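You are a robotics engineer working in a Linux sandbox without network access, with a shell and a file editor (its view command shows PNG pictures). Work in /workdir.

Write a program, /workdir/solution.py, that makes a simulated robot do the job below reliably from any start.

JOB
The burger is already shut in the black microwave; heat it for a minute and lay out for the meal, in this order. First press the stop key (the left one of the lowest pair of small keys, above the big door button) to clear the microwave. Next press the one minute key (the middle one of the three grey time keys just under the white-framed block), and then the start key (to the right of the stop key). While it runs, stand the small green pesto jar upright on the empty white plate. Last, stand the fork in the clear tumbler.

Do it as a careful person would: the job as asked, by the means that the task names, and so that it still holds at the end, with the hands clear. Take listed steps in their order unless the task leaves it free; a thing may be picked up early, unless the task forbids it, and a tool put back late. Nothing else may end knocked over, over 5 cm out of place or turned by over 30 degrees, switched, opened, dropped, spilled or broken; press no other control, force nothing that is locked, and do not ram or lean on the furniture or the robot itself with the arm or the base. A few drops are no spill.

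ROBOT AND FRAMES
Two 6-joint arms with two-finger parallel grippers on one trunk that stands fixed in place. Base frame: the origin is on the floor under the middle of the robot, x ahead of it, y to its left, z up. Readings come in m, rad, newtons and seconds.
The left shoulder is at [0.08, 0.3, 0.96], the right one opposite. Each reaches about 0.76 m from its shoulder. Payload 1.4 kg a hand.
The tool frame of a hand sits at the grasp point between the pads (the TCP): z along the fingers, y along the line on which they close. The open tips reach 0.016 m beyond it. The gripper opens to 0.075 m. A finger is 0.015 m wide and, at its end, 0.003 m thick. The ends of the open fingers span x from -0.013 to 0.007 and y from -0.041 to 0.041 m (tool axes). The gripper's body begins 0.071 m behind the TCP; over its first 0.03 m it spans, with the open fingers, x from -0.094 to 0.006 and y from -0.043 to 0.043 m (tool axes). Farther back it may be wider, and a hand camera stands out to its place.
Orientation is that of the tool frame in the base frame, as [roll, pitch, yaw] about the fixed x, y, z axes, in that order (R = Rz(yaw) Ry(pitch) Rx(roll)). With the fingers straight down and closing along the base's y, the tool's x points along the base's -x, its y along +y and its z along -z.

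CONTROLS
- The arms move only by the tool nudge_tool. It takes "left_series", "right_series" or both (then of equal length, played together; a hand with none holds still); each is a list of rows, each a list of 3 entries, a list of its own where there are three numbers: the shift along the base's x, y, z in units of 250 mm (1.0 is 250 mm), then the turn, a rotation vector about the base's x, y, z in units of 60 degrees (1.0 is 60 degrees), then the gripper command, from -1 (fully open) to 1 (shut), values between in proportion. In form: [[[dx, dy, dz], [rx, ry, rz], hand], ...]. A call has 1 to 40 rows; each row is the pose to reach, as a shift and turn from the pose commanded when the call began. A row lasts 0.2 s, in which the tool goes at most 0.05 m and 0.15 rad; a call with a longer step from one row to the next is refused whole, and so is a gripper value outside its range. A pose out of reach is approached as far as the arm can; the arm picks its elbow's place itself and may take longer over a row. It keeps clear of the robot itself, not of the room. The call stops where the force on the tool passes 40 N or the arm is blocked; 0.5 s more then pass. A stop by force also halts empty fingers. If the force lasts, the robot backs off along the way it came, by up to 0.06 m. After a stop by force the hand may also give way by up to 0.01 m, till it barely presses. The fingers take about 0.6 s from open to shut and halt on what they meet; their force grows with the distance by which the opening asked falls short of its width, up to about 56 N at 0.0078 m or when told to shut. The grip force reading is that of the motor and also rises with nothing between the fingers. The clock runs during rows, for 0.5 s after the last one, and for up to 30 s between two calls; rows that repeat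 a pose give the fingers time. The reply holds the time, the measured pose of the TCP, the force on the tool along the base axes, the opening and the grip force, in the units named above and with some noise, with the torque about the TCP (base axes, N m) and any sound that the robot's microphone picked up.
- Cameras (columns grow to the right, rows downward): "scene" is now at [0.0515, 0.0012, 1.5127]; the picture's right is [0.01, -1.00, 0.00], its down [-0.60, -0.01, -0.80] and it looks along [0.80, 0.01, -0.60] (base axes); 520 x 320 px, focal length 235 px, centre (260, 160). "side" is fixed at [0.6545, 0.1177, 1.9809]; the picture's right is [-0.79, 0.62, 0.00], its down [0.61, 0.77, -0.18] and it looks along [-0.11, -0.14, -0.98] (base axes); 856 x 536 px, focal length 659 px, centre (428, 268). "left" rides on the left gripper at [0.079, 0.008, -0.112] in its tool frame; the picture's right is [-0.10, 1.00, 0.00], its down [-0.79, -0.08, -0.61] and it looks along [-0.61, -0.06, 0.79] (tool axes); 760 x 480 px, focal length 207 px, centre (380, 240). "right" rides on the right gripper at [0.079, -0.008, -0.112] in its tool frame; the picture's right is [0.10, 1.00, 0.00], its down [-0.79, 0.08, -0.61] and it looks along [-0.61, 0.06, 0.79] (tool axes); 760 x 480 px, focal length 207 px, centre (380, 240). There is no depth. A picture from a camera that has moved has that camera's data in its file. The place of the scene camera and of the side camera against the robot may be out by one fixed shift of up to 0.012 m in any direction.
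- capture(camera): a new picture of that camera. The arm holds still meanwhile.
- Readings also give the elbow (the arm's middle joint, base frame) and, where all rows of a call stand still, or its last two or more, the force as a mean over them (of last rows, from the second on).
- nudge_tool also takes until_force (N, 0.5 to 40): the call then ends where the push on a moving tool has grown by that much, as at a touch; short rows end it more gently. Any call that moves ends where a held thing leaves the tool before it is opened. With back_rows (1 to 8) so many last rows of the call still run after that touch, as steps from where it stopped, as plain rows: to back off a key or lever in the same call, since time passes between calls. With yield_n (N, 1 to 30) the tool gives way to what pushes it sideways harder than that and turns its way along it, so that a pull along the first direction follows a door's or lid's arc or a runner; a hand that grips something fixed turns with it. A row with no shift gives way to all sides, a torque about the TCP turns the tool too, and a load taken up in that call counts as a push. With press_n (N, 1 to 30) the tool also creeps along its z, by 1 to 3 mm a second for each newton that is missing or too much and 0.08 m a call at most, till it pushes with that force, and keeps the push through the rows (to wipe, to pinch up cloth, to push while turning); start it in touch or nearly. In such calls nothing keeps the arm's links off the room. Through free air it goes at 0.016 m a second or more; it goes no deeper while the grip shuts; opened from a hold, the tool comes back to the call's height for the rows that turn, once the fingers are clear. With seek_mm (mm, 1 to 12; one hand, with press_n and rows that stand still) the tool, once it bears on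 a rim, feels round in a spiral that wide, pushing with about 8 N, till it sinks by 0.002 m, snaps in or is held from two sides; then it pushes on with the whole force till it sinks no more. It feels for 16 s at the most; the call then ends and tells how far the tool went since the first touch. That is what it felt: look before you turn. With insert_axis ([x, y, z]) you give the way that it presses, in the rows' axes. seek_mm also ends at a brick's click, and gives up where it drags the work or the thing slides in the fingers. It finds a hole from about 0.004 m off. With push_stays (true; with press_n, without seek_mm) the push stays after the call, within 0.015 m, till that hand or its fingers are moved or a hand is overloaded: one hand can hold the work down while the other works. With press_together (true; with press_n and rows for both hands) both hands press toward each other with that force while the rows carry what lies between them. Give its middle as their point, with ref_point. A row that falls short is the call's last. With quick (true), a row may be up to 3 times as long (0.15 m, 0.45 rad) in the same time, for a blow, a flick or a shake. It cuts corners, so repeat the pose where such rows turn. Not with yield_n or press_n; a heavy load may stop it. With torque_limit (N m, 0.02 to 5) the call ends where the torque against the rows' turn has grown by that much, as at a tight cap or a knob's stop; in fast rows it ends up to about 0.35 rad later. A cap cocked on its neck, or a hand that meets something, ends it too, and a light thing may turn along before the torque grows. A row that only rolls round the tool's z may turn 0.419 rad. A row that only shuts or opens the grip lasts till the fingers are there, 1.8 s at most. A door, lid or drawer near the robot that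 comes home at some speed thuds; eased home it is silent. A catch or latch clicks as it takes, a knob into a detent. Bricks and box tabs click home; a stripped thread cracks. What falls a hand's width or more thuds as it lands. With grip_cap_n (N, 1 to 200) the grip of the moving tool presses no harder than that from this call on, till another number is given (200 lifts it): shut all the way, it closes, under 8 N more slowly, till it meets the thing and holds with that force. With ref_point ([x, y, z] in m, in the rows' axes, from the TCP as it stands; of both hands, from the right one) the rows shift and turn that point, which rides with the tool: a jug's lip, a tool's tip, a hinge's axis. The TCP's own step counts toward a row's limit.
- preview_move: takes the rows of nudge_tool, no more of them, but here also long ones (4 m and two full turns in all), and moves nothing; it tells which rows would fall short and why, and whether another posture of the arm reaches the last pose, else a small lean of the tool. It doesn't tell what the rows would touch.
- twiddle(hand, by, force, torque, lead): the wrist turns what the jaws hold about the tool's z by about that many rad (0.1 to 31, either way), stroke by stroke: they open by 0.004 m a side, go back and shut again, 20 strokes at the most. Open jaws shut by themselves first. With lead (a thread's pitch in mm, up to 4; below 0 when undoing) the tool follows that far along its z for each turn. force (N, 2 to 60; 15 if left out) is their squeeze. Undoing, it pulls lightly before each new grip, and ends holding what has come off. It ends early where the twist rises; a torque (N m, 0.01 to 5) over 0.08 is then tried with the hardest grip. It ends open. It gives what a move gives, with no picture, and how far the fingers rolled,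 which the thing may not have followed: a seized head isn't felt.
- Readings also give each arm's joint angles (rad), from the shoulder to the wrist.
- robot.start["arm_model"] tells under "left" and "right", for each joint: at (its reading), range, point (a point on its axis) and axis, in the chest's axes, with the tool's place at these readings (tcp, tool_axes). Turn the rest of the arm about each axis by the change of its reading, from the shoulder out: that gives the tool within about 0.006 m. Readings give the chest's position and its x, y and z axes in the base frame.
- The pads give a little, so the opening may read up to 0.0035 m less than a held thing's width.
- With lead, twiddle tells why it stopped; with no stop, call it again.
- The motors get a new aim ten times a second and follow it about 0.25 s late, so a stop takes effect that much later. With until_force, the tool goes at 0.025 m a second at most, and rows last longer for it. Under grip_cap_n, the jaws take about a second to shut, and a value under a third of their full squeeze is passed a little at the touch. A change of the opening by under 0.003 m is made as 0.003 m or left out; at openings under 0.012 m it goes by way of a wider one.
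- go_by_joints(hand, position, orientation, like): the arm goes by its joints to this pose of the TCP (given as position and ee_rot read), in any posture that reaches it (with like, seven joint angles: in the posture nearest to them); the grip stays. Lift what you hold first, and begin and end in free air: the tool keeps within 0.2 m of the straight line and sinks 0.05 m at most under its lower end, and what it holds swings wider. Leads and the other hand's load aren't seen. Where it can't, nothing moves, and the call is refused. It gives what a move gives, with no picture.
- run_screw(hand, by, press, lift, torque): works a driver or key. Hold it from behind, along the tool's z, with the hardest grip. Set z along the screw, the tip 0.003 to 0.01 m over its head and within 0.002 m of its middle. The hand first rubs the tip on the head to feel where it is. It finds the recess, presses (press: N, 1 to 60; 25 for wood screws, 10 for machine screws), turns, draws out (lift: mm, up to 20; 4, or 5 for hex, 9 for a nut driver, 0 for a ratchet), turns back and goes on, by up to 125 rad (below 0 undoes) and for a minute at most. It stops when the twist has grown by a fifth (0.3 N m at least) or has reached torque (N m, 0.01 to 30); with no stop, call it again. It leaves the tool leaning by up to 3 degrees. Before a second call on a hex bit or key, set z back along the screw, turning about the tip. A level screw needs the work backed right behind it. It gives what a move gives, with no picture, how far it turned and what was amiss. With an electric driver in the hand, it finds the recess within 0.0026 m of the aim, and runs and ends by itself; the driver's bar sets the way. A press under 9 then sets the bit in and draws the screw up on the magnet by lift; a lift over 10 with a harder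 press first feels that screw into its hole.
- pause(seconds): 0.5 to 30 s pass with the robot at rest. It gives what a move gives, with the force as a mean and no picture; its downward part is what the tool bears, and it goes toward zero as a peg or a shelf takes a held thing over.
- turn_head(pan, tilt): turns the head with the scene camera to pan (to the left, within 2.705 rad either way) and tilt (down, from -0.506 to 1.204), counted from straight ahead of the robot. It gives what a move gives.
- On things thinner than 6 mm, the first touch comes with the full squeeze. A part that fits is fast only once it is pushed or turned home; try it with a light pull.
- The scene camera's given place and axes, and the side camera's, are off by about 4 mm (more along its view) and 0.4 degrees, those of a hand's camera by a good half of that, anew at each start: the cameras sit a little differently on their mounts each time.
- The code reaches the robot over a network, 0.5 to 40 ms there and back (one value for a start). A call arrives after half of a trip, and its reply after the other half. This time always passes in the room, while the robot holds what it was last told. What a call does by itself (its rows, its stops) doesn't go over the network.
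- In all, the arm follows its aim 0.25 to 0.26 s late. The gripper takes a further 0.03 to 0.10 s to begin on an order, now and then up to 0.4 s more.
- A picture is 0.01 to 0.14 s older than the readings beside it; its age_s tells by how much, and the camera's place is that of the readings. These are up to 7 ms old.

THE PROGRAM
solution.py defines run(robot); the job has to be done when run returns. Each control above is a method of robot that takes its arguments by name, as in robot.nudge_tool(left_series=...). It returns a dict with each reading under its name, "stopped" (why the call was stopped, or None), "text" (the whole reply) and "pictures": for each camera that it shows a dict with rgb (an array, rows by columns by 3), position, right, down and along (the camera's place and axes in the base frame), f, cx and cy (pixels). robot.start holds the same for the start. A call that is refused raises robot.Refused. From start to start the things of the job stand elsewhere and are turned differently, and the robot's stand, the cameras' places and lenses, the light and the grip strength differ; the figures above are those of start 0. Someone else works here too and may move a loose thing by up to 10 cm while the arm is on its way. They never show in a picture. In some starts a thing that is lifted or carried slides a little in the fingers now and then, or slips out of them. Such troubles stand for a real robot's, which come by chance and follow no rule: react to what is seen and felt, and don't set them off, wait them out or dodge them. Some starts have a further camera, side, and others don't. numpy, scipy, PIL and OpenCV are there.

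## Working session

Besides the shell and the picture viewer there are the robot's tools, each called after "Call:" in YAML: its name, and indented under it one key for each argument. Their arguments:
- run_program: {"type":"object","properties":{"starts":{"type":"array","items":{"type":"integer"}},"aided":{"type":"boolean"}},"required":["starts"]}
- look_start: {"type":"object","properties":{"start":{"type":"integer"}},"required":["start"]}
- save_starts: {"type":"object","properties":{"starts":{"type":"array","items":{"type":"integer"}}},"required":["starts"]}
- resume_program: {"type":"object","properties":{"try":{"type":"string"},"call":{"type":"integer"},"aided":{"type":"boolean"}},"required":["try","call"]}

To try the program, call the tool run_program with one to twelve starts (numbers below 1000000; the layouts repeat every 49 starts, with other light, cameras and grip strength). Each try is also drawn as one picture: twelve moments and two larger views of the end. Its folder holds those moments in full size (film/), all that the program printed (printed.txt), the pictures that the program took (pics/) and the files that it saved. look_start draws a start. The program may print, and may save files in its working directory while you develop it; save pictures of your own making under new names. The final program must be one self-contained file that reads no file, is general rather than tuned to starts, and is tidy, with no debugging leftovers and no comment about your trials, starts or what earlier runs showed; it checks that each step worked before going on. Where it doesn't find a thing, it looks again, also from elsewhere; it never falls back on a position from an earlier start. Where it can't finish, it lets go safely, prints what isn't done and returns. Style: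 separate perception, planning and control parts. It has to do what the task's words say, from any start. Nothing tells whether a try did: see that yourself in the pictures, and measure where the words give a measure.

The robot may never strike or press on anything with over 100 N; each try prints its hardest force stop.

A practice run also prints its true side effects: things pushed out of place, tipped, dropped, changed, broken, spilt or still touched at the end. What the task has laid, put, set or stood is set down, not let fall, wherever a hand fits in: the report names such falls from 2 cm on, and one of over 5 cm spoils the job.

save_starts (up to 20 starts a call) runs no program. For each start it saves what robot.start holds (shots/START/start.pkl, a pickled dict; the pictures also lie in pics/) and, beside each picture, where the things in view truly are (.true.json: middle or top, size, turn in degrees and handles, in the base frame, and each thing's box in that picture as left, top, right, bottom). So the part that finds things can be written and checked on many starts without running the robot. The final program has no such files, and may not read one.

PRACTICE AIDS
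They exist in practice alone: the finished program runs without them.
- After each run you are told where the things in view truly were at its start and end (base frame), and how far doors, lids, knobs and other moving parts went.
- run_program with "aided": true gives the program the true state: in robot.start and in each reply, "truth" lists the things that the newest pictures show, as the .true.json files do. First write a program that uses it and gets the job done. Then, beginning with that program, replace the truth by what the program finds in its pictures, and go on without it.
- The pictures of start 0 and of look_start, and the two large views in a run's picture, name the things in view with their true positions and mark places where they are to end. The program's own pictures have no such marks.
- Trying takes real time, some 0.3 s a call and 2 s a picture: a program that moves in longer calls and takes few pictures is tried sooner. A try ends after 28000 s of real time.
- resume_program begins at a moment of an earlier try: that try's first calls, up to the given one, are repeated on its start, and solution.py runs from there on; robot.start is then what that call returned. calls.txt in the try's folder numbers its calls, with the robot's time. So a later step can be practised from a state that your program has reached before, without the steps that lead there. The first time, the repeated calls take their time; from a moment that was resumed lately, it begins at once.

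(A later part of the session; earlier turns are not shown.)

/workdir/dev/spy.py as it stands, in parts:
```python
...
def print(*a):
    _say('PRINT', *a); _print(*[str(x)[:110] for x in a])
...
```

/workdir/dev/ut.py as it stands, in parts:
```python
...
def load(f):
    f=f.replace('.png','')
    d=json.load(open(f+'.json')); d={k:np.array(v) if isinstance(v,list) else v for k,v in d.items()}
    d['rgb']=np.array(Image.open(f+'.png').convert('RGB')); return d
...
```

Call:
run_program:
  starts: [200978,200979,200980,200982,200984,200985,200987,200988,200989,200990,200991,200992]

```text
start 200978: the program ran to its end; ended at 115 s after 124 calls; force stops 0; side effects: none; picture: runs/030_start200978/film.png
truly, at the start (base frame, m): stop key middle [0.804, -0.389, 0.976], slid to -0.0 (shut 0.0, open 0.001); one min key middle [0.798, -0.409, 1.046], slid to -0.0 (shut 0.0, open 0.001); start key middle [0.793, -0.427, 0.977], slid to -0.0 (shut 0.0, open 0.001); green pesto jar middle [0.497, -0.361, 0.943], turned 69.0 degrees; side plate middle [0.541, -0.172, 0.91], turned 162.0 degrees; fork middle [0.45, 0.247, 0.911], turned 158.0 degrees; tumbler middle [0.534, 0.117, 0.946], turned -176.0 degrees; lid middle [0.497, -0.361, 0.983], turned 69.0 degrees; top drawer middle [0.592, 0.367, 0.779], slid to 0.0 (shut 0.0, open 0.475); second drawer middle [0.592, 0.367, 0.635], slid to 0.0 (shut 0.0, open 0.475); right cupboard door middle [0.394, -0.235, 0.51], turned to 0.0 degrees (shut 0.0, open 108.0)
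truly, at the end (base frame, m): stop key middle [0.804, -0.389, 0.976], slid to -0.0 (shut 0.0, open 0.001); one min key middle [0.798, -0.409, 1.046], slid to -0.0 (shut 0.0, open 0.001); start key middle [0.793, -0.427, 0.977], slid to -0.0 (shut 0.0, open 0.001); green pesto jar middle [0.543, -0.172, 0.949], turned 91.0 degrees; side plate middle [0.541, -0.172, 0.91], turned 162.0 degrees; fork middle [0.564, 0.103, 0.99], turned 151.0 degrees; tumbler middle [0.537, 0.118, 0.946], turned -176.0 degrees; lid middle [0.543, -0.172, 0.989], turned 91.0 degrees
truly, parts that move: stop key slides from 0 (shut) to 1 (open) mm: -0 at the start, -0 to -0 on the way, -0 at the end; one min key slides from 0 (shut) to 1 (open) mm: -0 at the start, -0 to -0 on the way, -0 at the end; start key slides from 0 (shut) to 1 (open) mm: -0 at the start, -0 to -0 on the way, -0 at the end; top drawer slides from 0 (shut) to 475 (open) mm: 0 at the start, 0 to 0 on the way, 0 at the end; second drawer slides from 0 (shut) to 475 (open) mm: 0 at the start, 0 to 0 on the way, 0 at the end; right cupboard door turns from 0 (shut) to 108 (open) degrees: 0 at the start, 0 to 0 on the way, 0 at the end; pizza key slides from 0 (shut) to 1 (open) mm: -0 at the start, -0 to -0 on the way, -0 at the end; thaw by weight key slides from 0 (shut) to 1 (open) mm: -0 at the start, -0 to -0 on the way, -0 at the end
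Done.

start 200979: the program ran to its end; ended at 103 s after 116 calls; force stops 0; side effects: none; picture: runs/030_start200979/film.png
truly, at the start (base frame, m): stop key middle [0.754, -0.339, 0.976], slid to -0.0 (shut 0.0, open 0.001); one min key middle [0.748, -0.359, 1.046], slid to -0.0 (shut 0.0, open 0.001); start key middle [0.743, -0.377, 0.977], slid to -0.0 (shut 0.0, open 0.001); green pesto jar middle [0.366, -0.18, 0.943], turned 5.0 degrees; side plate middle [0.554, -0.078, 0.91], turned 77.0 degrees; fork middle [0.324, 0.077, 0.911], turned 90.0 degrees; tumbler middle [0.536, 0.291, 0.946], turned 135.0 degrees; lid middle [0.366, -0.18, 0.983], turned 5.0 degrees; pasta bag middle [0.664, -0.459, 0.962], turned -180.0 degrees; microwave wall switch middle [0.666, -0.489, 1.046], turned to 10.0 degrees (shut -10.0, open 10.0); cook power key middle [0.748, -0.359, 1.031], slid to -0.0 (shut 0.0, open 0.001); ten sec key middle [0.742, -0.379, 1.046], slid to -0.0 (shut 0.0, open 0.001); weight up key middle [0.744, -0.374, 1.012], slid to -0.0 (shut 0.0, open 0.001); time of day key middle [0.744, -0.374, 0.997], slid to -0.0 (shut 0.0, open 0.001); ready meal key middle [0.742, -0.379, 1.065], slid to -0.0 (shut 0.0, open 0.001); weight down key middle [0.752, -0.343, 1.012], slid to -0.0 (shut 0.0, open 0.001)
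truly, at the end (base frame, m): stop key middle [0.754, -0.339, 0.976], slid to -0.0 (shut 0.0, open 0.001); one min key middle [0.748, -0.359, 1.046], slid to -0.0 (shut 0.0, open 0.001); start key middle [0.743, -0.377, 0.977], slid to -0.0 (shut 0.0, open 0.001); green pesto jar middle [0.559, -0.073, 0.949], turned 7.0 degrees; side plate middle [0.554, -0.078, 0.91], turned 77.0 degrees; fork middle [0.567, 0.295, 0.99], turned -173.0 degrees; tumbler middle [0.537, 0.291, 0.946], turned 135.0 degrees; lid middle [0.559, -0.073, 0.989], turned 7.0 degrees; microwave wall switch middle [0.666, -0.489, 1.046], turned to 10.0 degrees (shut -10.0, open 10.0); pasta bag middle [0.664, -0.459, 0.962], turned -180.0 degrees; thaw by weight key middle [0.744, -0.374, 1.101], slid to -0.0 (shut 0.0, open 0.001)
truly, parts that move: stop key slides from 0 (shut) to 1 (open) mm: -0 at the start, -0 to -0 on the way, -0 at the end; one min key slides from 0 (shut) to 1 (open) mm: -0 at the start, -0 to -0 on the way, -0 at the end; start key slides from 0 (shut) to 1 (open) mm: -0 at the start, -0 to -0 on the way, -0 at the end; microwave wall switch turns from -10 (shut) to 10 (open) degrees: 10 at the start, 10 to 10 on the way, 10 at the end; cook power key slides from 0 (shut) to 1 (open) mm: -0 at the start, -0 to -0 on the way, -0 at the end; ten sec key slides from 0 (shut) to 1 (open) mm: -0 at the start, -0 to -0 on the way, -0 at the end; weight up key slides from 0 (shut) to 1 (open) mm: -0 at the start, -0 to -0 on the way, -0 at the end; time of day key slides from 0 (shut) to 1 (open) mm: -0 at the start, -0 to -0 on the way, -0 at the end
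Done.

start 200980: the program ran to its end; ended at 115 s after 121 calls; force stops 0; side effects: none; picture: runs/030_start200980/film.png
truly, at the start (base frame, m): stop key middle [0.804, -0.289, 0.976], slid to -0.0 (shut 0.0, open 0.001); start key middle [0.793, -0.327, 0.977], slid to -0.0 (shut 0.0, open 0.001); green pesto jar middle [0.595, -0.153, 0.943], turned 97.0 degrees; side plate middle [0.56, 0.045, 0.91], turned -87.0 degrees; fork middle [0.446, 0.359, 0.911], turned 118.0 degrees; tumbler middle [0.604, 0.219, 0.946], turned -177.0 degrees; lid middle [0.595, -0.153, 0.983], turned 97.0 degrees; top drawer middle [0.592, 0.467, 0.779], slid to 0.0 (shut 0.0, open 0.475); second drawer middle [0.592, 0.467, 0.635], slid to 0.0 (shut 0.0, open 0.475); right cupboard door middle [0.394, -0.135, 0.51], turned to 0.0 degrees (shut 0.0, open 108.0); pasta bag middle [0.714, -0.409, 0.962], turned -180.0 degrees
truly, at the end (base frame, m): stop key middle [0.804, -0.289, 0.976], slid to -0.0 (shut 0.0, open 0.001); one min key middle [0.798, -0.309, 1.046], slid to -0.0 (shut 0.0, open 0.001); start key middle [0.793, -0.327, 0.977], slid to -0.0 (shut 0.0, open 0.001); green pesto jar middle [0.554, 0.047, 0.949], turned 114.0 degrees; side plate middle [0.56, 0.045, 0.91], turned -87.0 degrees; fork middle [0.635, 0.214, 0.99], turned 171.0 degrees; tumbler middle [0.604, 0.219, 0.946], turned -177.0 degrees
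truly, parts that move: stop key slides from 0 (shut) to 1 (open) mm: -0 at the start, -0 to -0 on the way, -0 at the end; start key slides from 0 (shut) to 1 (open) mm: -0 at the start, -0 to -0 on the way, -0 at the end; top drawer slides from 0 (shut) to 475 (open) mm: 0 at the start, 0 to 0 on the way, 0 at the end; second drawer slides from 0 (shut) to 475 (open) mm: 0 at the start, 0 to 0 on the way, 0 at the end; right cupboard door turns from 0 (shut) to 108 (open) degrees: 0 at the start, 0 to 0 on the way, 0 at the end; one min key slides from 0 (shut) to 1 (open) mm: -0 at the start, -0 to -0 on the way, -0 at the end; thaw by weight key slides from 0 (shut) to 1 (open) mm: -0 at the start, -0 to -0 on the way, -0 at the end; pizza key slides from 0 (shut) to 1 (open) mm: -0 at the start, -0 to -0 on the way, -0 at the end
Done.

start 200982: the program ran to its end; ended at 138 s after 155 calls; force stops 0; side effects: none; picture: runs/030_start200982/film.png
truly, at the start (base frame, m): stop key middle [0.754, -0.389, 0.976], slid to -0.0 (shut 0.0, open 0.001); one min key middle [0.748, -0.409, 1.046], slid to -0.0 (shut 0.0, open 0.001); start key middle [0.743, -0.427, 0.977], slid to -0.0 (shut 0.0, open 0.001); green pesto jar middle [0.554, -0.357, 0.943], turned -111.0 degrees; side plate middle [0.517, -0.12, 0.91], turned 122.0 degrees; fork middle [0.361, 0.217, 0.911], turned 104.0 degrees; tumbler middle [0.553, 0.182, 0.946], turned 22.0 degrees; lid middle [0.554, -0.357, 0.983], turned -111.0 degrees; top drawer middle [0.542, 0.367, 0.779], slid to 0.0 (shut 0.0, open 0.475); cheese slice middle [0.645, 0.54, 0.909]; cheese saucer middle [0.645, 0.54, 0.91], turned -90.0 degrees; microwave wall switch middle [0.666, -0.539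, 1.046], turned to 10.0 degrees (shut -10.0, open 10.0); pasta bag middle [0.664, -0.509, 0.962], turned -180.0 degrees
truly, at the end (base frame, m): stop key middle [0.754, -0.389, 0.976], slid to -0.0 (shut 0.0, open 0.001); one min key middle [0.748, -0.409, 1.046], slid to -0.0 (shut 0.0, open 0.001); start key middle [0.743, -0.427, 0.977], slid to -0.0 (shut 0.0, open 0.001); green pesto jar middle [0.524, -0.118, 0.949], turned -82.0 degrees; side plate middle [0.517, -0.12, 0.91], turned 122.0 degrees; fork middle [0.583, 0.175, 0.99], turned 167.0 degrees; tumbler middle [0.553, 0.182, 0.946], turned 22.0 degrees; lid middle [0.524, -0.118, 0.989], turned -82.0 degrees; microwave wall switch middle [0.666, -0.539, 1.046], turned to 10.0 degrees (shut -10.0, open 10.0)
truly, parts that move: stop key slides from 0 (shut) to 1 (open) mm: -0 at the start, -0 to -0 on the way, -0 at the end; one min key slides from 0 (shut) to 1 (open) mm: -0 at the start, -0 to -0 on the way, -0 at the end; start key slides from 0 (shut) to 1 (open) mm: -0 at the start, -0 to -0 on the way, -0 at the end; top drawer slides from 0 (shut) to 475 (open) mm: 0 at the start, 0 to 0 on the way, 0 at the end; microwave wall switch turns from -10 (shut) to 10 (open) degrees: 10 at the start, 10 to 10 on the way, 10 at the end; pizza key slides from 0 (shut) to 1 (open) mm: -0 at the start, -0 to -0 on the way, -0 at the end; thaw by weight key slides from 0 (shut) to 1 (open) mm: -0 at the start, -0 to -0 on the way, -0 at the end; baked potato key slides from 0 (shut) to 1 (open) mm: -0 at the start, -0 to -0 on the way, -0 at the end
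Done.

start 200984: the program ran to its end; ended at 112 s after 120 calls; force stops 0; side effects: none; picture: runs/030_start200984/film.png
truly, at the start (base frame, m): stop key middle [0.754, -0.389, 0.976], slid to -0.0 (shut 0.0, open 0.001); one min key middle [0.748, -0.409, 1.046], slid to -0.0 (shut 0.0, open 0.001); start key middle [0.743, -0.427, 0.977], slid to -0.0 (shut 0.0, open 0.001); green pesto jar middle [0.384, -0.317, 0.943], turned -176.0 degrees; side plate middle [0.397, -0.154, 0.91], turned 6.0 degrees; fork middle [0.452, 0.147, 0.911], turned 76.0 degrees; tumbler middle [0.54, 0.11, 0.946], turned -90.0 degrees; lid middle [0.384, -0.317, 0.983], turned -176.0 degrees; top drawer middle [0.542, 0.367, 0.779], slid to 0.0 (shut 0.0, open 0.475); cheese slice middle [0.645, 0.54, 0.909]; cheese saucer middle [0.645, 0.54, 0.91], turned -90.0 degrees; microwave wall switch middle [0.666, -0.539, 1.046], turned to 10.0 degrees (shut -10.0, open 10.0); pasta bag middle [0.664, -0.509, 0.962], turned -180.0 degrees
truly, at the end (base frame, m): stop key middle [0.754, -0.389, 0.976], slid to -0.0 (shut 0.0, open 0.001); one min key middle [0.748, -0.409, 1.046], slid to -0.0 (shut 0.0, open 0.001); start key middle [0.743, -0.427, 0.977], slid to -0.0 (shut 0.0, open 0.001); green pesto jar middle [0.403, -0.149, 0.949], turned -150.0 degrees; side plate middle [0.397, -0.154, 0.91], turned 6.0 degrees; fork middle [0.569, 0.099, 0.99], turned 158.0 degrees; tumbler middle [0.54, 0.11, 0.946], turned -90.0 degrees; lid middle [0.403, -0.149, 0.989], turned -150.0 degrees
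truly, parts that move: stop key slides from 0 (shut) to 1 (open) mm: -0 at the start, -0 to -0 on the way, -0 at the end; one min key slides from 0 (shut) to 1 (open) mm: -0 at the start, -0 to -0 on the way, -0 at the end; start key slides from 0 (shut) to 1 (open) mm: -0 at the start, -0 to -0 on the way, -0 at the end; top drawer slides from 0 (shut) to 475 (open) mm: 0 at the start, 0 to 0 on the way, 0 at the end; microwave wall switch turns from -10 (shut) to 10 (open) degrees: 10 at the start, 10 to 10 on the way, 10 at the end; thaw by weight key slides from 0 (shut) to 1 (open) mm: -0 at the start, -0 to -0 on the way, -0 at the end; baked potato key slides from 0 (shut) to 1 (open) mm: -0 at the start, -0 to -0 on the way, -0 at the end; thaw by time key slides from 0 (shut) to 1 (open) mm: -0 at the start, -0 to -0 on the way, -0 at the end
Done.

start 200985: the program ran to its end; ended at 111 s after 119 calls; force stops 0; side effects: none; picture: runs/030_start200985/film.png
truly, at the start (base frame, m): stop key middle [0.804, -0.289, 0.976], slid to -0.0 (shut 0.0, open 0.001); one min key middle [0.798, -0.309, 1.046], slid to -0.0 (shut 0.0, open 0.001); start key middle [0.793, -0.327, 0.977], slid to -0.0 (shut 0.0, open 0.001); green pesto jar middle [0.59, -0.265, 0.943], turned -171.0 degrees; side plate middle [0.472, 0.023, 0.91], turned 5.0 degrees; fork middle [0.426, 0.257, 0.911], turned 152.0 degrees; tumbler middle [0.591, 0.223, 0.946], turned -177.0 degrees; lid middle [0.59, -0.265, 0.983], turned -171.0 degrees; top drawer middle [0.592, 0.467, 0.779], slid to 0.0 (shut 0.0, open 0.475); second drawer middle [0.592, 0.467, 0.635], slid to 0.0 (shut 0.0, open 0.475); right cupboard door middle [0.394, -0.135, 0.51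], turned to 0.0 degrees (shut 0.0, open 108.0); pasta bag middle [0.714, -0.409, 0.962], turned -180.0 degrees
truly, at the end (base frame, m): stop key middle [0.804, -0.289, 0.976], slid to -0.0 (shut 0.0, open 0.001); one min key middle [0.798, -0.309, 1.046], slid to -0.0 (shut 0.0, open 0.001); start key middle [0.793, -0.327, 0.977], slid to -0.0 (shut 0.0, open 0.001); green pesto jar middle [0.472, 0.03, 0.949], turned -137.0 degrees; side plate middle [0.472, 0.023, 0.91], turned 5.0 degrees; fork middle [0.616, 0.218, 0.99], turned 178.0 degrees; tumbler middle [0.585, 0.22, 0.946], turned -179.0 degrees
truly, parts that move: stop key slides from 0 (shut) to 1 (open) mm: -0 at the start, -0 to -0 on the way, -0 at the end; one min key slides from 0 (shut) to 1 (open) mm: -0 at the start, -0 to -0 on the way, -0 at the end; start key slides from 0 (shut) to 1 (open) mm: -0 at the start, -0 to -0 on the way, -0 at the end; top drawer slides from 0 (shut) to 475 (open) mm: 0 at the start, 0 to 0 on the way, 0 at the end; second drawer slides from 0 (shut) to 475 (open) mm: 0 at the start, 0 to 0 on the way, 0 at the end; right cupboard door turns from 0 (shut) to 108 (open) degrees: 0 at the start, 0 to 0 on the way, 0 at the end; thaw by weight key slides from 0 (shut) to 1 (open) mm: -0 at the start, -0 to -0 on the way, -0 at the end; pizza key slides from 0 (shut) to 1 (open) mm: -0 at the start, -0 to -0 on the way, -0 at the end
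Done.

start 200987: the program ran to its end; ended at 146 s after 153 calls; force stops 0; side effects: mustard jar tipped; picture: runs/030_start200987/film.png
truly, at the start (base frame, m): stop key middle [0.804, -0.289, 0.976], slid to -0.0 (shut 0.0, open 0.001); one min key middle [0.798, -0.309, 1.046], slid to -0.0 (shut 0.0, open 0.001); start key middle [0.793, -0.327, 0.977], slid to -0.0 (shut 0.0, open 0.001); green pesto jar middle [0.524, -0.289, 0.943], turned -119.0 degrees; side plate middle [0.472, -0.004, 0.91], turned 57.0 degrees; fork middle [0.433, 0.295, 0.911], turned 134.0 degrees; tumbler middle [0.59, 0.21, 0.946], turned -90.0 degrees; lid middle [0.524, -0.289, 0.983], turned -120.0 degrees; top drawer middle [0.592, 0.467, 0.779], slid to 0.0 (shut 0.0, open 0.475); right cupboard door middle [0.394, -0.135, 0.51], turned to 0.0 degrees (shut 0.0, open 108.0); pasta bag middle [0.714, -0.409, 0.962], turned -180.0 degrees; second drawer middle [0.592, 0.467, 0.635], slid to 0.0 (shut 0.0, open 0.475)
truly, at the end (base frame, m): stop key middle [0.804, -0.289, 0.976], slid to -0.0 (shut 0.0, open 0.001); one min key middle [0.798, -0.309, 1.046], slid to -0.0 (shut 0.0, open 0.001); start key middle [0.793, -0.327, 0.977], slid to -0.0 (shut 0.0, open 0.001); green pesto jar middle [0.486, -0.174, 0.93], turned -160.0 degrees; side plate middle [0.472, -0.004, 0.91], turned 57.0 degrees; fork middle [0.433, 0.295, 0.911], turned 134.0 degrees; tumbler middle [0.59, 0.21, 0.946], turned -90.0 degrees; lid middle [0.473, -0.137, 0.93], turned -160.0 degrees
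truly, parts that move: stop key slides from 0 (shut) to 1 (open) mm: -0 at the start, -0 to -0 on the way, -0 at the end; one min key slides from 0 (shut) to 1 (open) mm: -0 at the start, -0 to -0 on the way, -0 at the end; start key slides from 0 (shut) to 1 (open) mm: -0 at the start, -0 to -0 on the way, -0 at the end; top drawer slides from 0 (shut) to 475 (open) mm: 0 at the start, 0 to 0 on the way, 0 at the end; right cupboard door turns from 0 (shut) to 108 (open) degrees: 0 at the start, 0 to 0 on the way, 0 at the end; second drawer slides from 0 (shut) to 475 (open) mm: 0 at the start, 0 to 0 on the way, 0 at the end; microwave wall switch turns from -10 (shut) to 10 (open) degrees: 10 at the start, 10 to 10 on the way, 10 at the end; pizza key slides from 0 (shut) to 1 (open) mm: -0 at the start, -0 to -0 on the way, -0 at the end
Setback: a move was cut short: stopped in row 3 (right hand): the held thing left the tool; the commanded pose is now the measured one.
Setback: the jar is not to be seen.
Setback: the jar is not to be seen.
Setback: the jar is not to be seen.
Setback: the jar is not to be seen.
Not done: standing the jar on the plate, standing the fork in the tumbler, waiting for the microwave (the jar is not to be seen).

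start 200988: the program ran to its end; ended at 107 s after 118 calls; force stops 0; side effects: none; picture: runs/030_start200988/film.png
truly, at the start (base frame, m): stop key middle [0.804, -0.289, 0.976], slid to -0.0 (shut 0.0, open 0.001); start key middle [0.793, -0.327, 0.977], slid to -0.0 (shut 0.0, open 0.001); green pesto jar middle [0.553, -0.18, 0.943], turned 59.0 degrees; side plate middle [0.468, 0.022, 0.91], turned -9.0 degrees; fork middle [0.448, 0.362, 0.911], turned 48.0 degrees; tumbler middle [0.593, 0.308, 0.946], turned 30.0 degrees; lid middle [0.553, -0.18, 0.983], turned 59.0 degrees; top drawer middle [0.592, 0.467, 0.779], slid to 0.0 (shut 0.0, open 0.475); second drawer middle [0.592, 0.467, 0.635], slid to 0.0 (shut 0.0, open 0.475); right cupboard door middle [0.394, -0.135, 0.51], turned to 0.0 degrees (shut 0.0, open 108.0); pasta bag middle [0.714, -0.409, 0.962], turned -180.0 degrees
truly, at the end (base frame, m): stop key middle [0.804, -0.289, 0.976], slid to -0.0 (shut 0.0, open 0.001); one min key middle [0.798, -0.309, 1.046], slid to -0.0 (shut 0.0, open 0.001); start key middle [0.793, -0.327, 0.977], slid to -0.0 (shut 0.0, open 0.001); green pesto jar middle [0.47, 0.029, 0.949], turned 82.0 degrees; side plate middle [0.468, 0.022, 0.91], turned -9.0 degrees; fork middle [0.622, 0.311, 0.988], turned 5.0 degrees; tumbler middle [0.593, 0.308, 0.946], turned 30.0 degrees; lid middle [0.47, 0.029, 0.989], turned 82.0 degrees; microwave wall switch middle [0.716, -0.439, 1.046], turned to 10.0 degrees (shut -10.0, open 10.0)
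truly, parts that move: stop key slides from 0 (shut) to 1 (open) mm: -0 at the start, -0 to -0 on the way, -0 at the end; start key slides from 0 (shut) to 1 (open) mm: -0 at the start, -0 to -0 on the way, -0 at the end; top drawer slides from 0 (shut) to 475 (open) mm: 0 at the start, 0 to 0 on the way, 0 at the end; second drawer slides from 0 (shut) to 475 (open) mm: 0 at the start, 0 to 0 on the way, 0 at the end; right cupboard door turns from 0 (shut) to 108 (open) degrees: 0 at the start, 0 to 0 on the way, 0 at the end; microwave wall switch turns from -10 (shut) to 10 (open) degrees: 10 at the start, 10 to 10 on the way, 10 at the end; one min key slides from 0 (shut) to 1 (open) mm: -0 at the start, -0 to -0 on the way, -0 at the end; pizza key slides from 0 (shut) to 1 (open) mm: -0 at the start, -0 to -0 on the way, -0 at the end
Done.

start 200989: the program ran to its end; ended at 104 s after 113 calls; force stops 0; side effects: none; picture: runs/030_start200989/film.png
truly, at the start (base frame, m): stop key middle [0.804, -0.289, 0.976], slid to -0.0 (shut 0.0, open 0.001); one min key middle [0.798, -0.309, 1.046], slid to -0.0 (shut 0.0, open 0.001); start key middle [0.793, -0.327, 0.977], slid to -0.0 (shut 0.0, open 0.001); green pesto jar middle [0.586, -0.152, 0.943], turned -165.0 degrees; side plate middle [0.57, 0.03, 0.91], turned -90.0 degrees; fork middle [0.517, 0.335, 0.911], turned 156.0 degrees; tumbler middle [0.482, 0.2, 0.946], turned -66.0 degrees; lid middle [0.586, -0.152, 0.983], turned -166.0 degrees; top drawer middle [0.592, 0.467, 0.779], slid to 0.0 (shut 0.0, open 0.475); second drawer middle [0.592, 0.467, 0.635], slid to 0.0 (shut 0.0, open 0.475); right cupboard door middle [0.394, -0.135, 0.51], turned to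 0.0 degrees (shut 0.0, open 108.0); pasta bag middle [0.714, -0.409, 0.962], turned -180.0 degrees
truly, at the end (base frame, m): stop key middle [0.804, -0.289, 0.976], slid to -0.0 (shut 0.0, open 0.001); one min key middle [0.798, -0.309, 1.046], slid to -0.0 (shut 0.0, open 0.001); start key middle [0.793, -0.327, 0.977], slid to -0.0 (shut 0.0, open 0.001); green pesto jar middle [0.568, 0.031, 0.949], turned -147.0 degrees; side plate middle [0.57, 0.03, 0.91], turned -90.0 degrees; fork middle [0.519, 0.192, 0.99], turned 167.0 degrees; tumbler middle [0.489, 0.199, 0.946], turned -67.0 degrees
truly, parts that move: stop key slides from 0 (shut) to 1 (open) mm: -0 at the start, -0 to -0 on the way, -0 at the end; one min key slides from 0 (shut) to 1 (open) mm: -0 at the start, -0 to -0 on the way, -0 at the end; start key slides from 0 (shut) to 1 (open) mm: -0 at the start, -0 to -0 on the way, -0 at the end; top drawer slides from 0 (shut) to 475 (open) mm: 0 at the start, 0 to 0 on the way, 0 at the end; second drawer slides from 0 (shut) to 475 (open) mm: 0 at the start, 0 to 0 on the way, 0 at the end; right cupboard door turns from 0 (shut) to 108 (open) degrees: 0 at the start, 0 to 0 on the way, 0 at the end; thaw by weight key slides from 0 (shut) to 1 (open) mm: -0 at the start, -0 to -0 on the way, -0 at the end; pizza key slides from 0 (shut) to 1 (open) mm: -0 at the start, -0 to -0 on the way, -0 at the end
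Done.

start 200990: the program ran to its end; ended at 120 s after 135 calls; force stops 0; side effects: none; picture: runs/030_start200990/film.png
truly, at the start (base frame, m): stop key middle [0.804, -0.289, 0.976], slid to -0.0 (shut 0.0, open 0.001); one min key middle [0.798, -0.309, 1.046], slid to -0.0 (shut 0.0, open 0.001); start key middle [0.793, -0.327, 0.977], slid to -0.0 (shut 0.0, open 0.001); green pesto jar middle [0.411, -0.229, 0.943], turned -33.0 degrees; side plate middle [0.526, 0.0, 0.91], turned 50.0 degrees; fork middle [0.513, 0.199, 0.911], turned -173.0 degrees; tumbler middle [0.559, 0.302, 0.946], turned 13.0 degrees; lid middle [0.411, -0.229, 0.983], turned -33.0 degrees; top drawer middle [0.592, 0.467, 0.779], slid to 0.0 (shut 0.0, open 0.475); second drawer middle [0.592, 0.467, 0.635], slid to 0.0 (shut 0.0, open 0.475); pasta bag middle [0.714, -0.409, 0.962], turned -180.0 degrees
truly, at the end (base frame, m): stop key middle [0.804, -0.289, 0.976], slid to -0.0 (shut 0.0, open 0.001); one min key middle [0.798, -0.309, 1.046], slid to -0.0 (shut 0.0, open 0.001); start key middle [0.793, -0.327, 0.977], slid to -0.0 (shut 0.0, open 0.001); green pesto jar middle [0.528, 0.003, 0.949], turned -15.0 degrees; side plate middle [0.526, 0.0, 0.91], turned 50.0 degrees; fork middle [0.594, 0.303, 0.99], turned 180.0 degrees; tumbler middle [0.563, 0.303, 0.946], turned 14.0 degrees
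truly, parts that move: stop key slides from 0 (shut) to 1 (open) mm: -0 at the start, -0 to -0 on the way, -0 at the end; one min key slides from 0 (shut) to 1 (open) mm: -0 at the start, -0 to -0 on the way, -0 at the end; start key slides from 0 (shut) to 1 (open) mm: -0 at the start, -0 to -0 on the way, -0 at the end; top drawer slides from 0 (shut) to 475 (open) mm: 0 at the start, 0 to 0 on the way, 0 at the end; second drawer slides from 0 (shut) to 475 (open) mm: 0 at the start, 0 to 0 on the way, 0 at the end; pizza key slides from 0 (shut) to 1 (open) mm: -0 at the start, -0 to -0 on the way, -0 at the end; thaw by weight key slides from 0 (shut) to 1 (open) mm: -0 at the start, -0 to -0 on the way, -0 at the end; ready meal key slides from 0 (shut) to 1 (open) mm: -0 at the start, -0 to -0 on the way, -0 at the end
Done.

start 200991: the program ran to its end; ended at 113 s after 126 calls; force stops 0; side effects: none; picture: runs/030_start200991/film.png
truly, at the start (base frame, m): stop key middle [0.754, -0.339, 0.976], slid to -0.0 (shut 0.0, open 0.001); one min key middle [0.748, -0.359, 1.046], slid to -0.0 (shut 0.0, open 0.001); start key middle [0.743, -0.377, 0.977], slid to -0.0 (shut 0.0, open 0.001); green pesto jar middle [0.55, -0.175, 0.943], turned -97.0 degrees; side plate middle [0.472, -0.012, 0.91], turned 97.0 degrees; fork middle [0.358, 0.215, 0.911], turned 53.0 degrees; tumbler middle [0.499, 0.196, 0.946], turned 128.0 degrees; lid middle [0.55, -0.175, 0.983], turned -97.0 degrees; pasta bag middle [0.664, -0.459, 0.962], turned -180.0 degrees; microwave wall switch middle [0.666, -0.489, 1.046], turned to 10.0 degrees (shut -10.0, open 10.0); cook power key middle [0.748, -0.359, 1.031], slid to -0.0 (shut 0.0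, open 0.001); weight up key middle [0.744, -0.374, 1.012], slid to -0.0 (shut 0.0, open 0.001); ten sec key middle [0.742, -0.379, 1.046], slid to -0.0 (shut 0.0, open 0.001); weight down key middle [0.752, -0.343, 1.012], slid to -0.0 (shut 0.0, open 0.001); time of day key middle [0.744, -0.374, 0.997], slid to -0.0 (shut 0.0, open 0.001); ten min key middle [0.754, -0.338, 1.046], slid to -0.0 (shut 0.0, open 0.001)
truly, at the end (base frame, m): stop key middle [0.754, -0.339, 0.976], slid to -0.0 (shut 0.0, open 0.001); one min key middle [0.748, -0.359, 1.046], slid to -0.0 (shut 0.0, open 0.001); start key middle [0.743, -0.377, 0.977], slid to -0.0 (shut 0.0, open 0.001); green pesto jar middle [0.476, -0.012, 0.949], turned -74.0 degrees; side plate middle [0.472, -0.012, 0.91], turned 96.0 degrees; fork middle [0.531, 0.192, 0.99], turned 170.0 degrees; tumbler middle [0.5, 0.197, 0.946], turned 126.0 degrees; lid middle [0.476, -0.012, 0.989], turned -74.0 degrees; microwave wall switch middle [0.666, -0.489, 1.046], turned to 10.0 degrees (shut -10.0, open 10.0); pasta bag middle [0.664, -0.459, 0.962], turned -180.0 degrees; thaw by weight key middle [0.744, -0.374, 1.101], slid to -0.0 (shut 0.0, open 0.001)
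truly, parts that move: stop key slides from 0 (shut) to 1 (open) mm: -0 at the start, -0 to -0 on the way, -0 at the end; one min key slides from 0 (shut) to 1 (open) mm: -0 at the start, -0 to -0 on the way, -0 at the end; start key slides from 0 (shut) to 1 (open) mm: -0 at the start, -0 to -0 on the way, -0 at the end; microwave wall switch turns from -10 (shut) to 10 (open) degrees: 10 at the start, 10 to 10 on the way, 10 at the end; cook power key slides from 0 (shut) to 1 (open) mm: -0 at the start, -0 to -0 on the way, -0 at the end; weight up key slides from 0 (shut) to 1 (open) mm: -0 at the start, -0 to -0 on the way, -0 at the end; ten sec key slides from 0 (shut) to 1 (open) mm: -0 at the start, -0 to -0 on the way, -0 at the end; weight down key slides from 0 (shut) to 1 (open) mm: -0 at the start, -0 to -0 on the way, -0 at the end
Done.

start 200992: the program ran to its end; ended at 112 s after 122 calls; force stops 0; side effects: none; picture: runs/030_start200992/film.png
truly, at the start (base frame, m): stop key middle [0.804, -0.289, 0.976], slid to -0.0 (shut 0.0, open 0.001); one min key middle [0.798, -0.309, 1.046], slid to -0.0 (shut 0.0, open 0.001); start key middle [0.793, -0.327, 0.977], slid to -0.0 (shut 0.0, open 0.001); green pesto jar middle [0.561, -0.274, 0.943], turned -19.0 degrees; side plate middle [0.542, 0.026, 0.91], turned 83.0 degrees; fork middle [0.454, 0.343, 0.911], turned 51.0 degrees; tumbler middle [0.6, 0.209, 0.946], turned -88.0 degrees; lid middle [0.561, -0.274, 0.983], turned -19.0 degrees; top drawer middle [0.592, 0.467, 0.779], slid to 0.0 (shut 0.0, open 0.475); right cupboard door middle [0.394, -0.135, 0.51], turned to 0.0 degrees (shut 0.0, open 108.0); second drawer middle [0.592, 0.467, 0.635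], slid to 0.0 (shut 0.0, open 0.475); pasta bag middle [0.714, -0.409, 0.962], turned -180.0 degrees
truly, at the end (base frame, m): stop key middle [0.804, -0.289, 0.976], slid to -0.0 (shut 0.0, open 0.001); one min key middle [0.798, -0.309, 1.046], slid to -0.0 (shut 0.0, open 0.001); start key middle [0.793, -0.327, 0.977], slid to -0.0 (shut 0.0, open 0.001); green pesto jar middle [0.544, 0.024, 0.949], turned 10.0 degrees; side plate middle [0.542, 0.026, 0.91], turned 83.0 degrees; fork middle [0.629, 0.203, 0.988], turned -13.0 degrees; tumbler middle [0.6, 0.209, 0.946], turned -88.0 degrees
truly, parts that move: stop key slides from 0 (shut) to 1 (open) mm: -0 at the start, -0 to -0 on the way, -0 at the end; one min key slides from 0 (shut) to 1 (open) mm: -0 at the start, -0 to -0 on the way, -0 at the end; start key slides from 0 (shut) to 1 (open) mm: -0 at the start, -0 to -0 on the way, -0 at the end; top drawer slides from 0 (shut) to 475 (open) mm: 0 at the start, 0 to 0 on the way, 0 at the end; right cupboard door turns from 0 (shut) to 108 (open) degrees: 0 at the start, 0 to 0 on the way, 0 at the end; second drawer slides from 0 (shut) to 475 (open) mm: 0 at the start, 0 to 0 on the way, 0 at the end; pizza key slides from 0 (shut) to 1 (open) mm: -0 at the start, -0 to -0 on the way, -0 at the end; thaw by weight key slides from 0 (shut) to 1 (open) mm: -0 at the start, -0 to -0 on the way, -0 at the end
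Done.
```

View /workdir/runs/030_start200987/film.png

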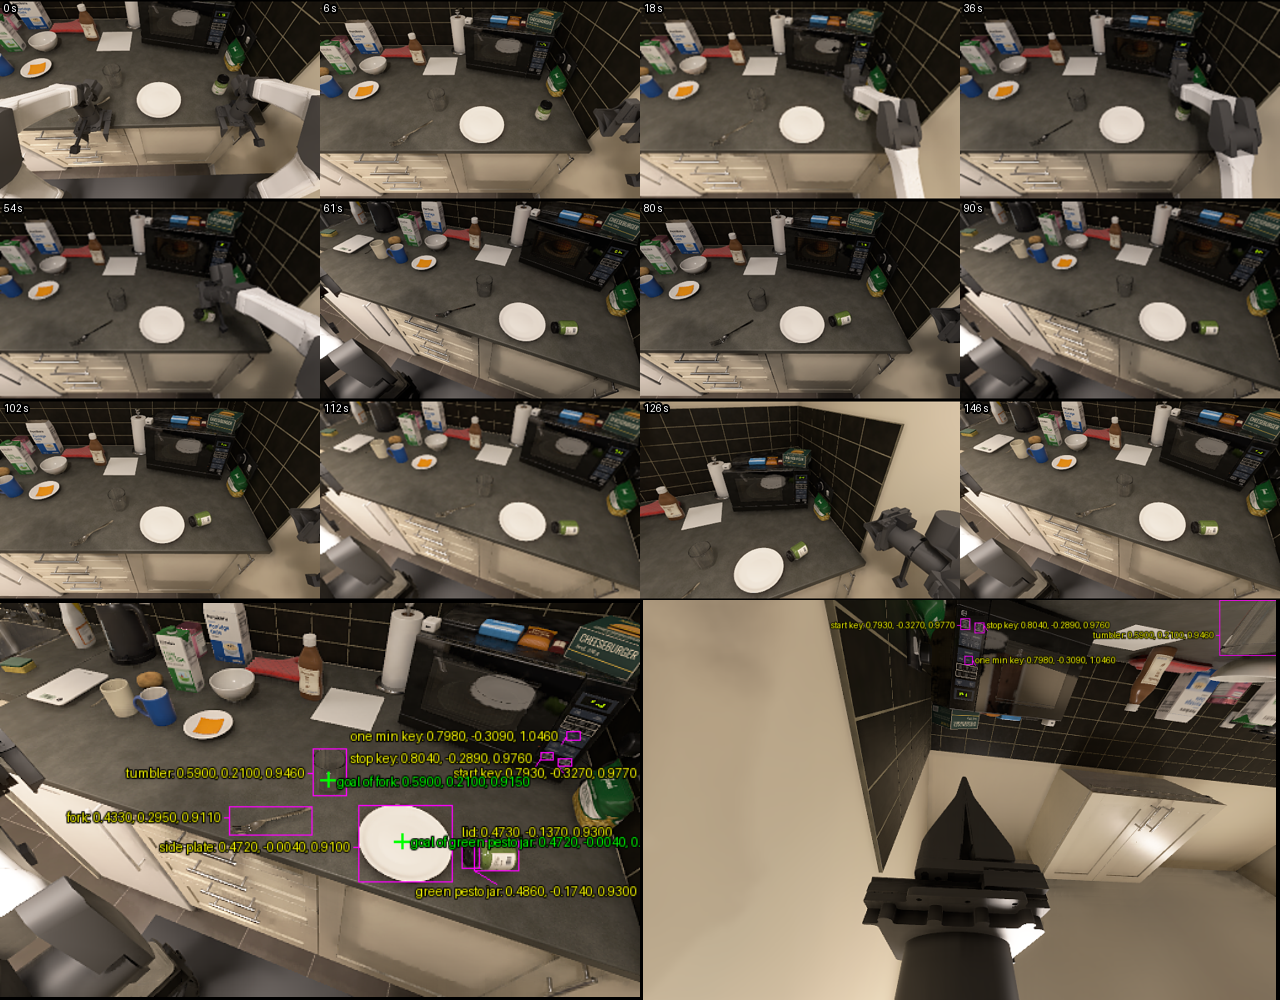

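```bash
cd /workdir && cp solution.py final_v2.py && cat runs/030_start200987/calls.txt | cut -c1-200 | sed -n 55,125p; ls runs/030_start200987 runs/030_start200987/pics | head -120
```

```text
55 44.9 s nudge_tool
56 45.6 s nudge_tool
57 46.4 s nudge_tool
58 48.0 s nudge_tool
59 48.0 s capture
60 48.1 s capture
61 49.5 s nudge_tool
62 49.5 s capture
63 50.9 s nudge_tool
64 50.9 s capture
65 52.4 s nudge_tool
66 52.4 s capture
67 53.8 s nudge_tool
68 54.7 s nudge_tool
69 55.8 s nudge_tool
70 57.7 s nudge_tool
71 57.7 s capture
72 57.9 s capture
73 59.4 s turn_head
74 59.4 s capture
75 61.0 s turn_head
76 61.0 s capture
77 63.5 s nudge_tool
78 63.5 s capture
79 65.1 s nudge_tool
80 65.1 s capture
81 67.6 s nudge_tool
82 70.3 s nudge_tool
83 70.3 s capture
84 72.0 s nudge_tool
85 72.0 s capture
86 73.8 s nudge_tool
87 73.8 s capture
88 75.9 s nudge_tool
89 75.9 s capture
90 78.7 s nudge_tool
91 79.9 s turn_head
92 79.9 s capture
93 80.1 s capture
94 81.5 s turn_head
95 81.5 s capture
96 83.1 s turn_head
97 83.1 s capture
98 85.5 s nudge_tool
99 85.5 s capture
100 87.2 s nudge_tool
101 87.2 s capture
102 89.8 s nudge_tool
103 92.4 s nudge_tool
104 92.5 s capture
105 94.2 s nudge_tool
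106 94.2 s capture
107 95.8 s nudge_tool
108 95.8 s capture
109 98.0 s nudge_tool
110 98.0 s capture
111 100.8 s nudge_tool
112 102.0 s turn_head
113 102.0 s capture
114 102.2 s capture
115 103.6 s turn_head
116 103.6 s capture
117 105.3 s turn_head
118 105.3 s capture
119 107.7 s nudge_tool
120 107.7 s capture
121 109.2 s nudge_tool
122 109.2 s capture
123 112.0 s nudge_tool
124 114.6 s nudge_tool
125 114.6 s capture
runs/030_start200987:
calls.txt
film
film.png
pics
printed.txt
solution.py

runs/030_start200987/pics:
000_left.json
000_left.png
000_right.json
000_right.png
000_scene.json
000_scene.png
000_side.json
000_side.png
002_left.json
002_left.png
003_right.json
003_right.png
006_scene.json
006_scene.png
007_scene.json
007_scene.png
008_scene.json
008_scene.png
009_scene.json
009_scene.png
010_scene.json
010_scene.png
012_right.json
012_right.png
015_right.json
015_right.png
017_right.json
017_right.png
019_right.json
019_right.png
023_right.json
023_right.png
025_right.json
025_right.png
027_right.json
027_right.png
029_right.json
029_right.png
033_right.json
033_right.png
035_right.json
035_right.png
037_right.json
037_right.png
039_right.json
039_right.png
041_right.json
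041_right.png
044_right.json
044_right.png
046_right.json
046_right.png
048_right.json
048_right.png
050_right.json
050_right.png
052_right.json
052_right.png
056_right.json
056_right.png
059_right.json
059_right.png
061_right.json
061_right.png
067_scene.json
067_scene.png
068_right.json
068_right.png
070_right.json
070_right.png
072_right.json
072_right.png
074_right.json
074_right.png
080_scene.json
080_scene.png
081_scene.json
081_scene.png
083_scene.json
083_scene.png
085_scene.json
085_scene.png
087_right.json
087_right.png
089_right.json
089_right.png
093_left.json
093_left.png
095_left.json
095_left.png
098_left.json
098_left.png
100_left.json
100_left.png
104_scene.json
104_scene.png
105_scene.json
105_scene.png
107_scene.json
107_scene.png
109_scene.json
109_scene.png
111_right.json
111_right.png
113_right.json
113_right.png
117_left.json
117_left.png
119_left.json
119_left.png
122_left.json
```

```bash
cd /workdir && cat dev/mont.py; cat runs/030_start200987/calls.txt | cut -c1-200 | sed -n 44,58p; python dev/mont.py 3 0.6 30:200987 61 68 70 72 74 67 2>&1 | tail -3; for n in 061 068 070 072 074; do python - <<EOF
import json
d=json.load(open('runs/030_start200987/pics/${n}_right.json'))
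print('$n',{k:d[k] for k in d if k in ('position','along')})
EOF
done
```

```text
import sys,cv2,numpy as np,glob
cols,sc=int(sys.argv[1]),float(sys.argv[2]); ims=[]; d=None
for a in sys.argv[3:]:
    if ':' in a: r,s=a.split(':'); d=sorted(glob.glob('/workdir/runs/%03d_start%s*'%(int(r),s)))[0]; continue
    f=glob.glob(d+'/pics/%03d_*.png'%int(a.rstrip('m')))[0]; im=cv2.imread(f)
    if 'scene' not in f: im=im[::-1,::-1]
    if a.endswith('m'): h,w=im.shape[:2]; im=im[h//4:,w//8:w-w//8] 
    im=cv2.resize(im,(int(760*sc),int(480*sc)),interpolation=cv2.INTER_AREA); cv2.putText(im,'%s #%s'%(s,a),(3,14),0,.45,(0,255,255),1); ims.append(im)
while len(ims)%cols: ims.append(ims[0]*0)
cv2.imwrite('/workdir/m1.png',np.vstack([np.hstack(ims[i:i+cols]) for i in range(0,len(ims),cols)]))
44 33.4 s nudge_tool
45 33.4 s capture
46 35.3 s nudge_tool
47 35.3 s capture
48 36.4 s nudge_tool
49 40.5 s nudge_tool
50 40.5 s capture
51 42.2 s nudge_tool
52 42.2 s capture
53 43.5 s nudge_tool
54 43.5 s capture
55 44.9 s nudge_tool
56 45.6 s nudge_tool
57 46.4 s nudge_tool
58 48.0 s nudge_tool
061 {'position': [0.358, -0.2984, 0.9874], 'along': [0.9928, 0.0708, -0.0962]}
068 {'position': [0.4047, -0.2952, 0.9527], 'along': [0.9962, 0.0695, -0.0524]}
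070 {'position': [0.3891, -0.2947, 0.9712], 'along': [0.9832, 0.0712, -0.1677]}
072 {'position': [0.3918, -0.2949, 1.0064], 'along': [0.9824, 0.0711, -0.1727]}
074 {'position': [0.3847, -0.2554, 1.0099], 'along': [0.9709, 0.1878, -0.1487]}
```

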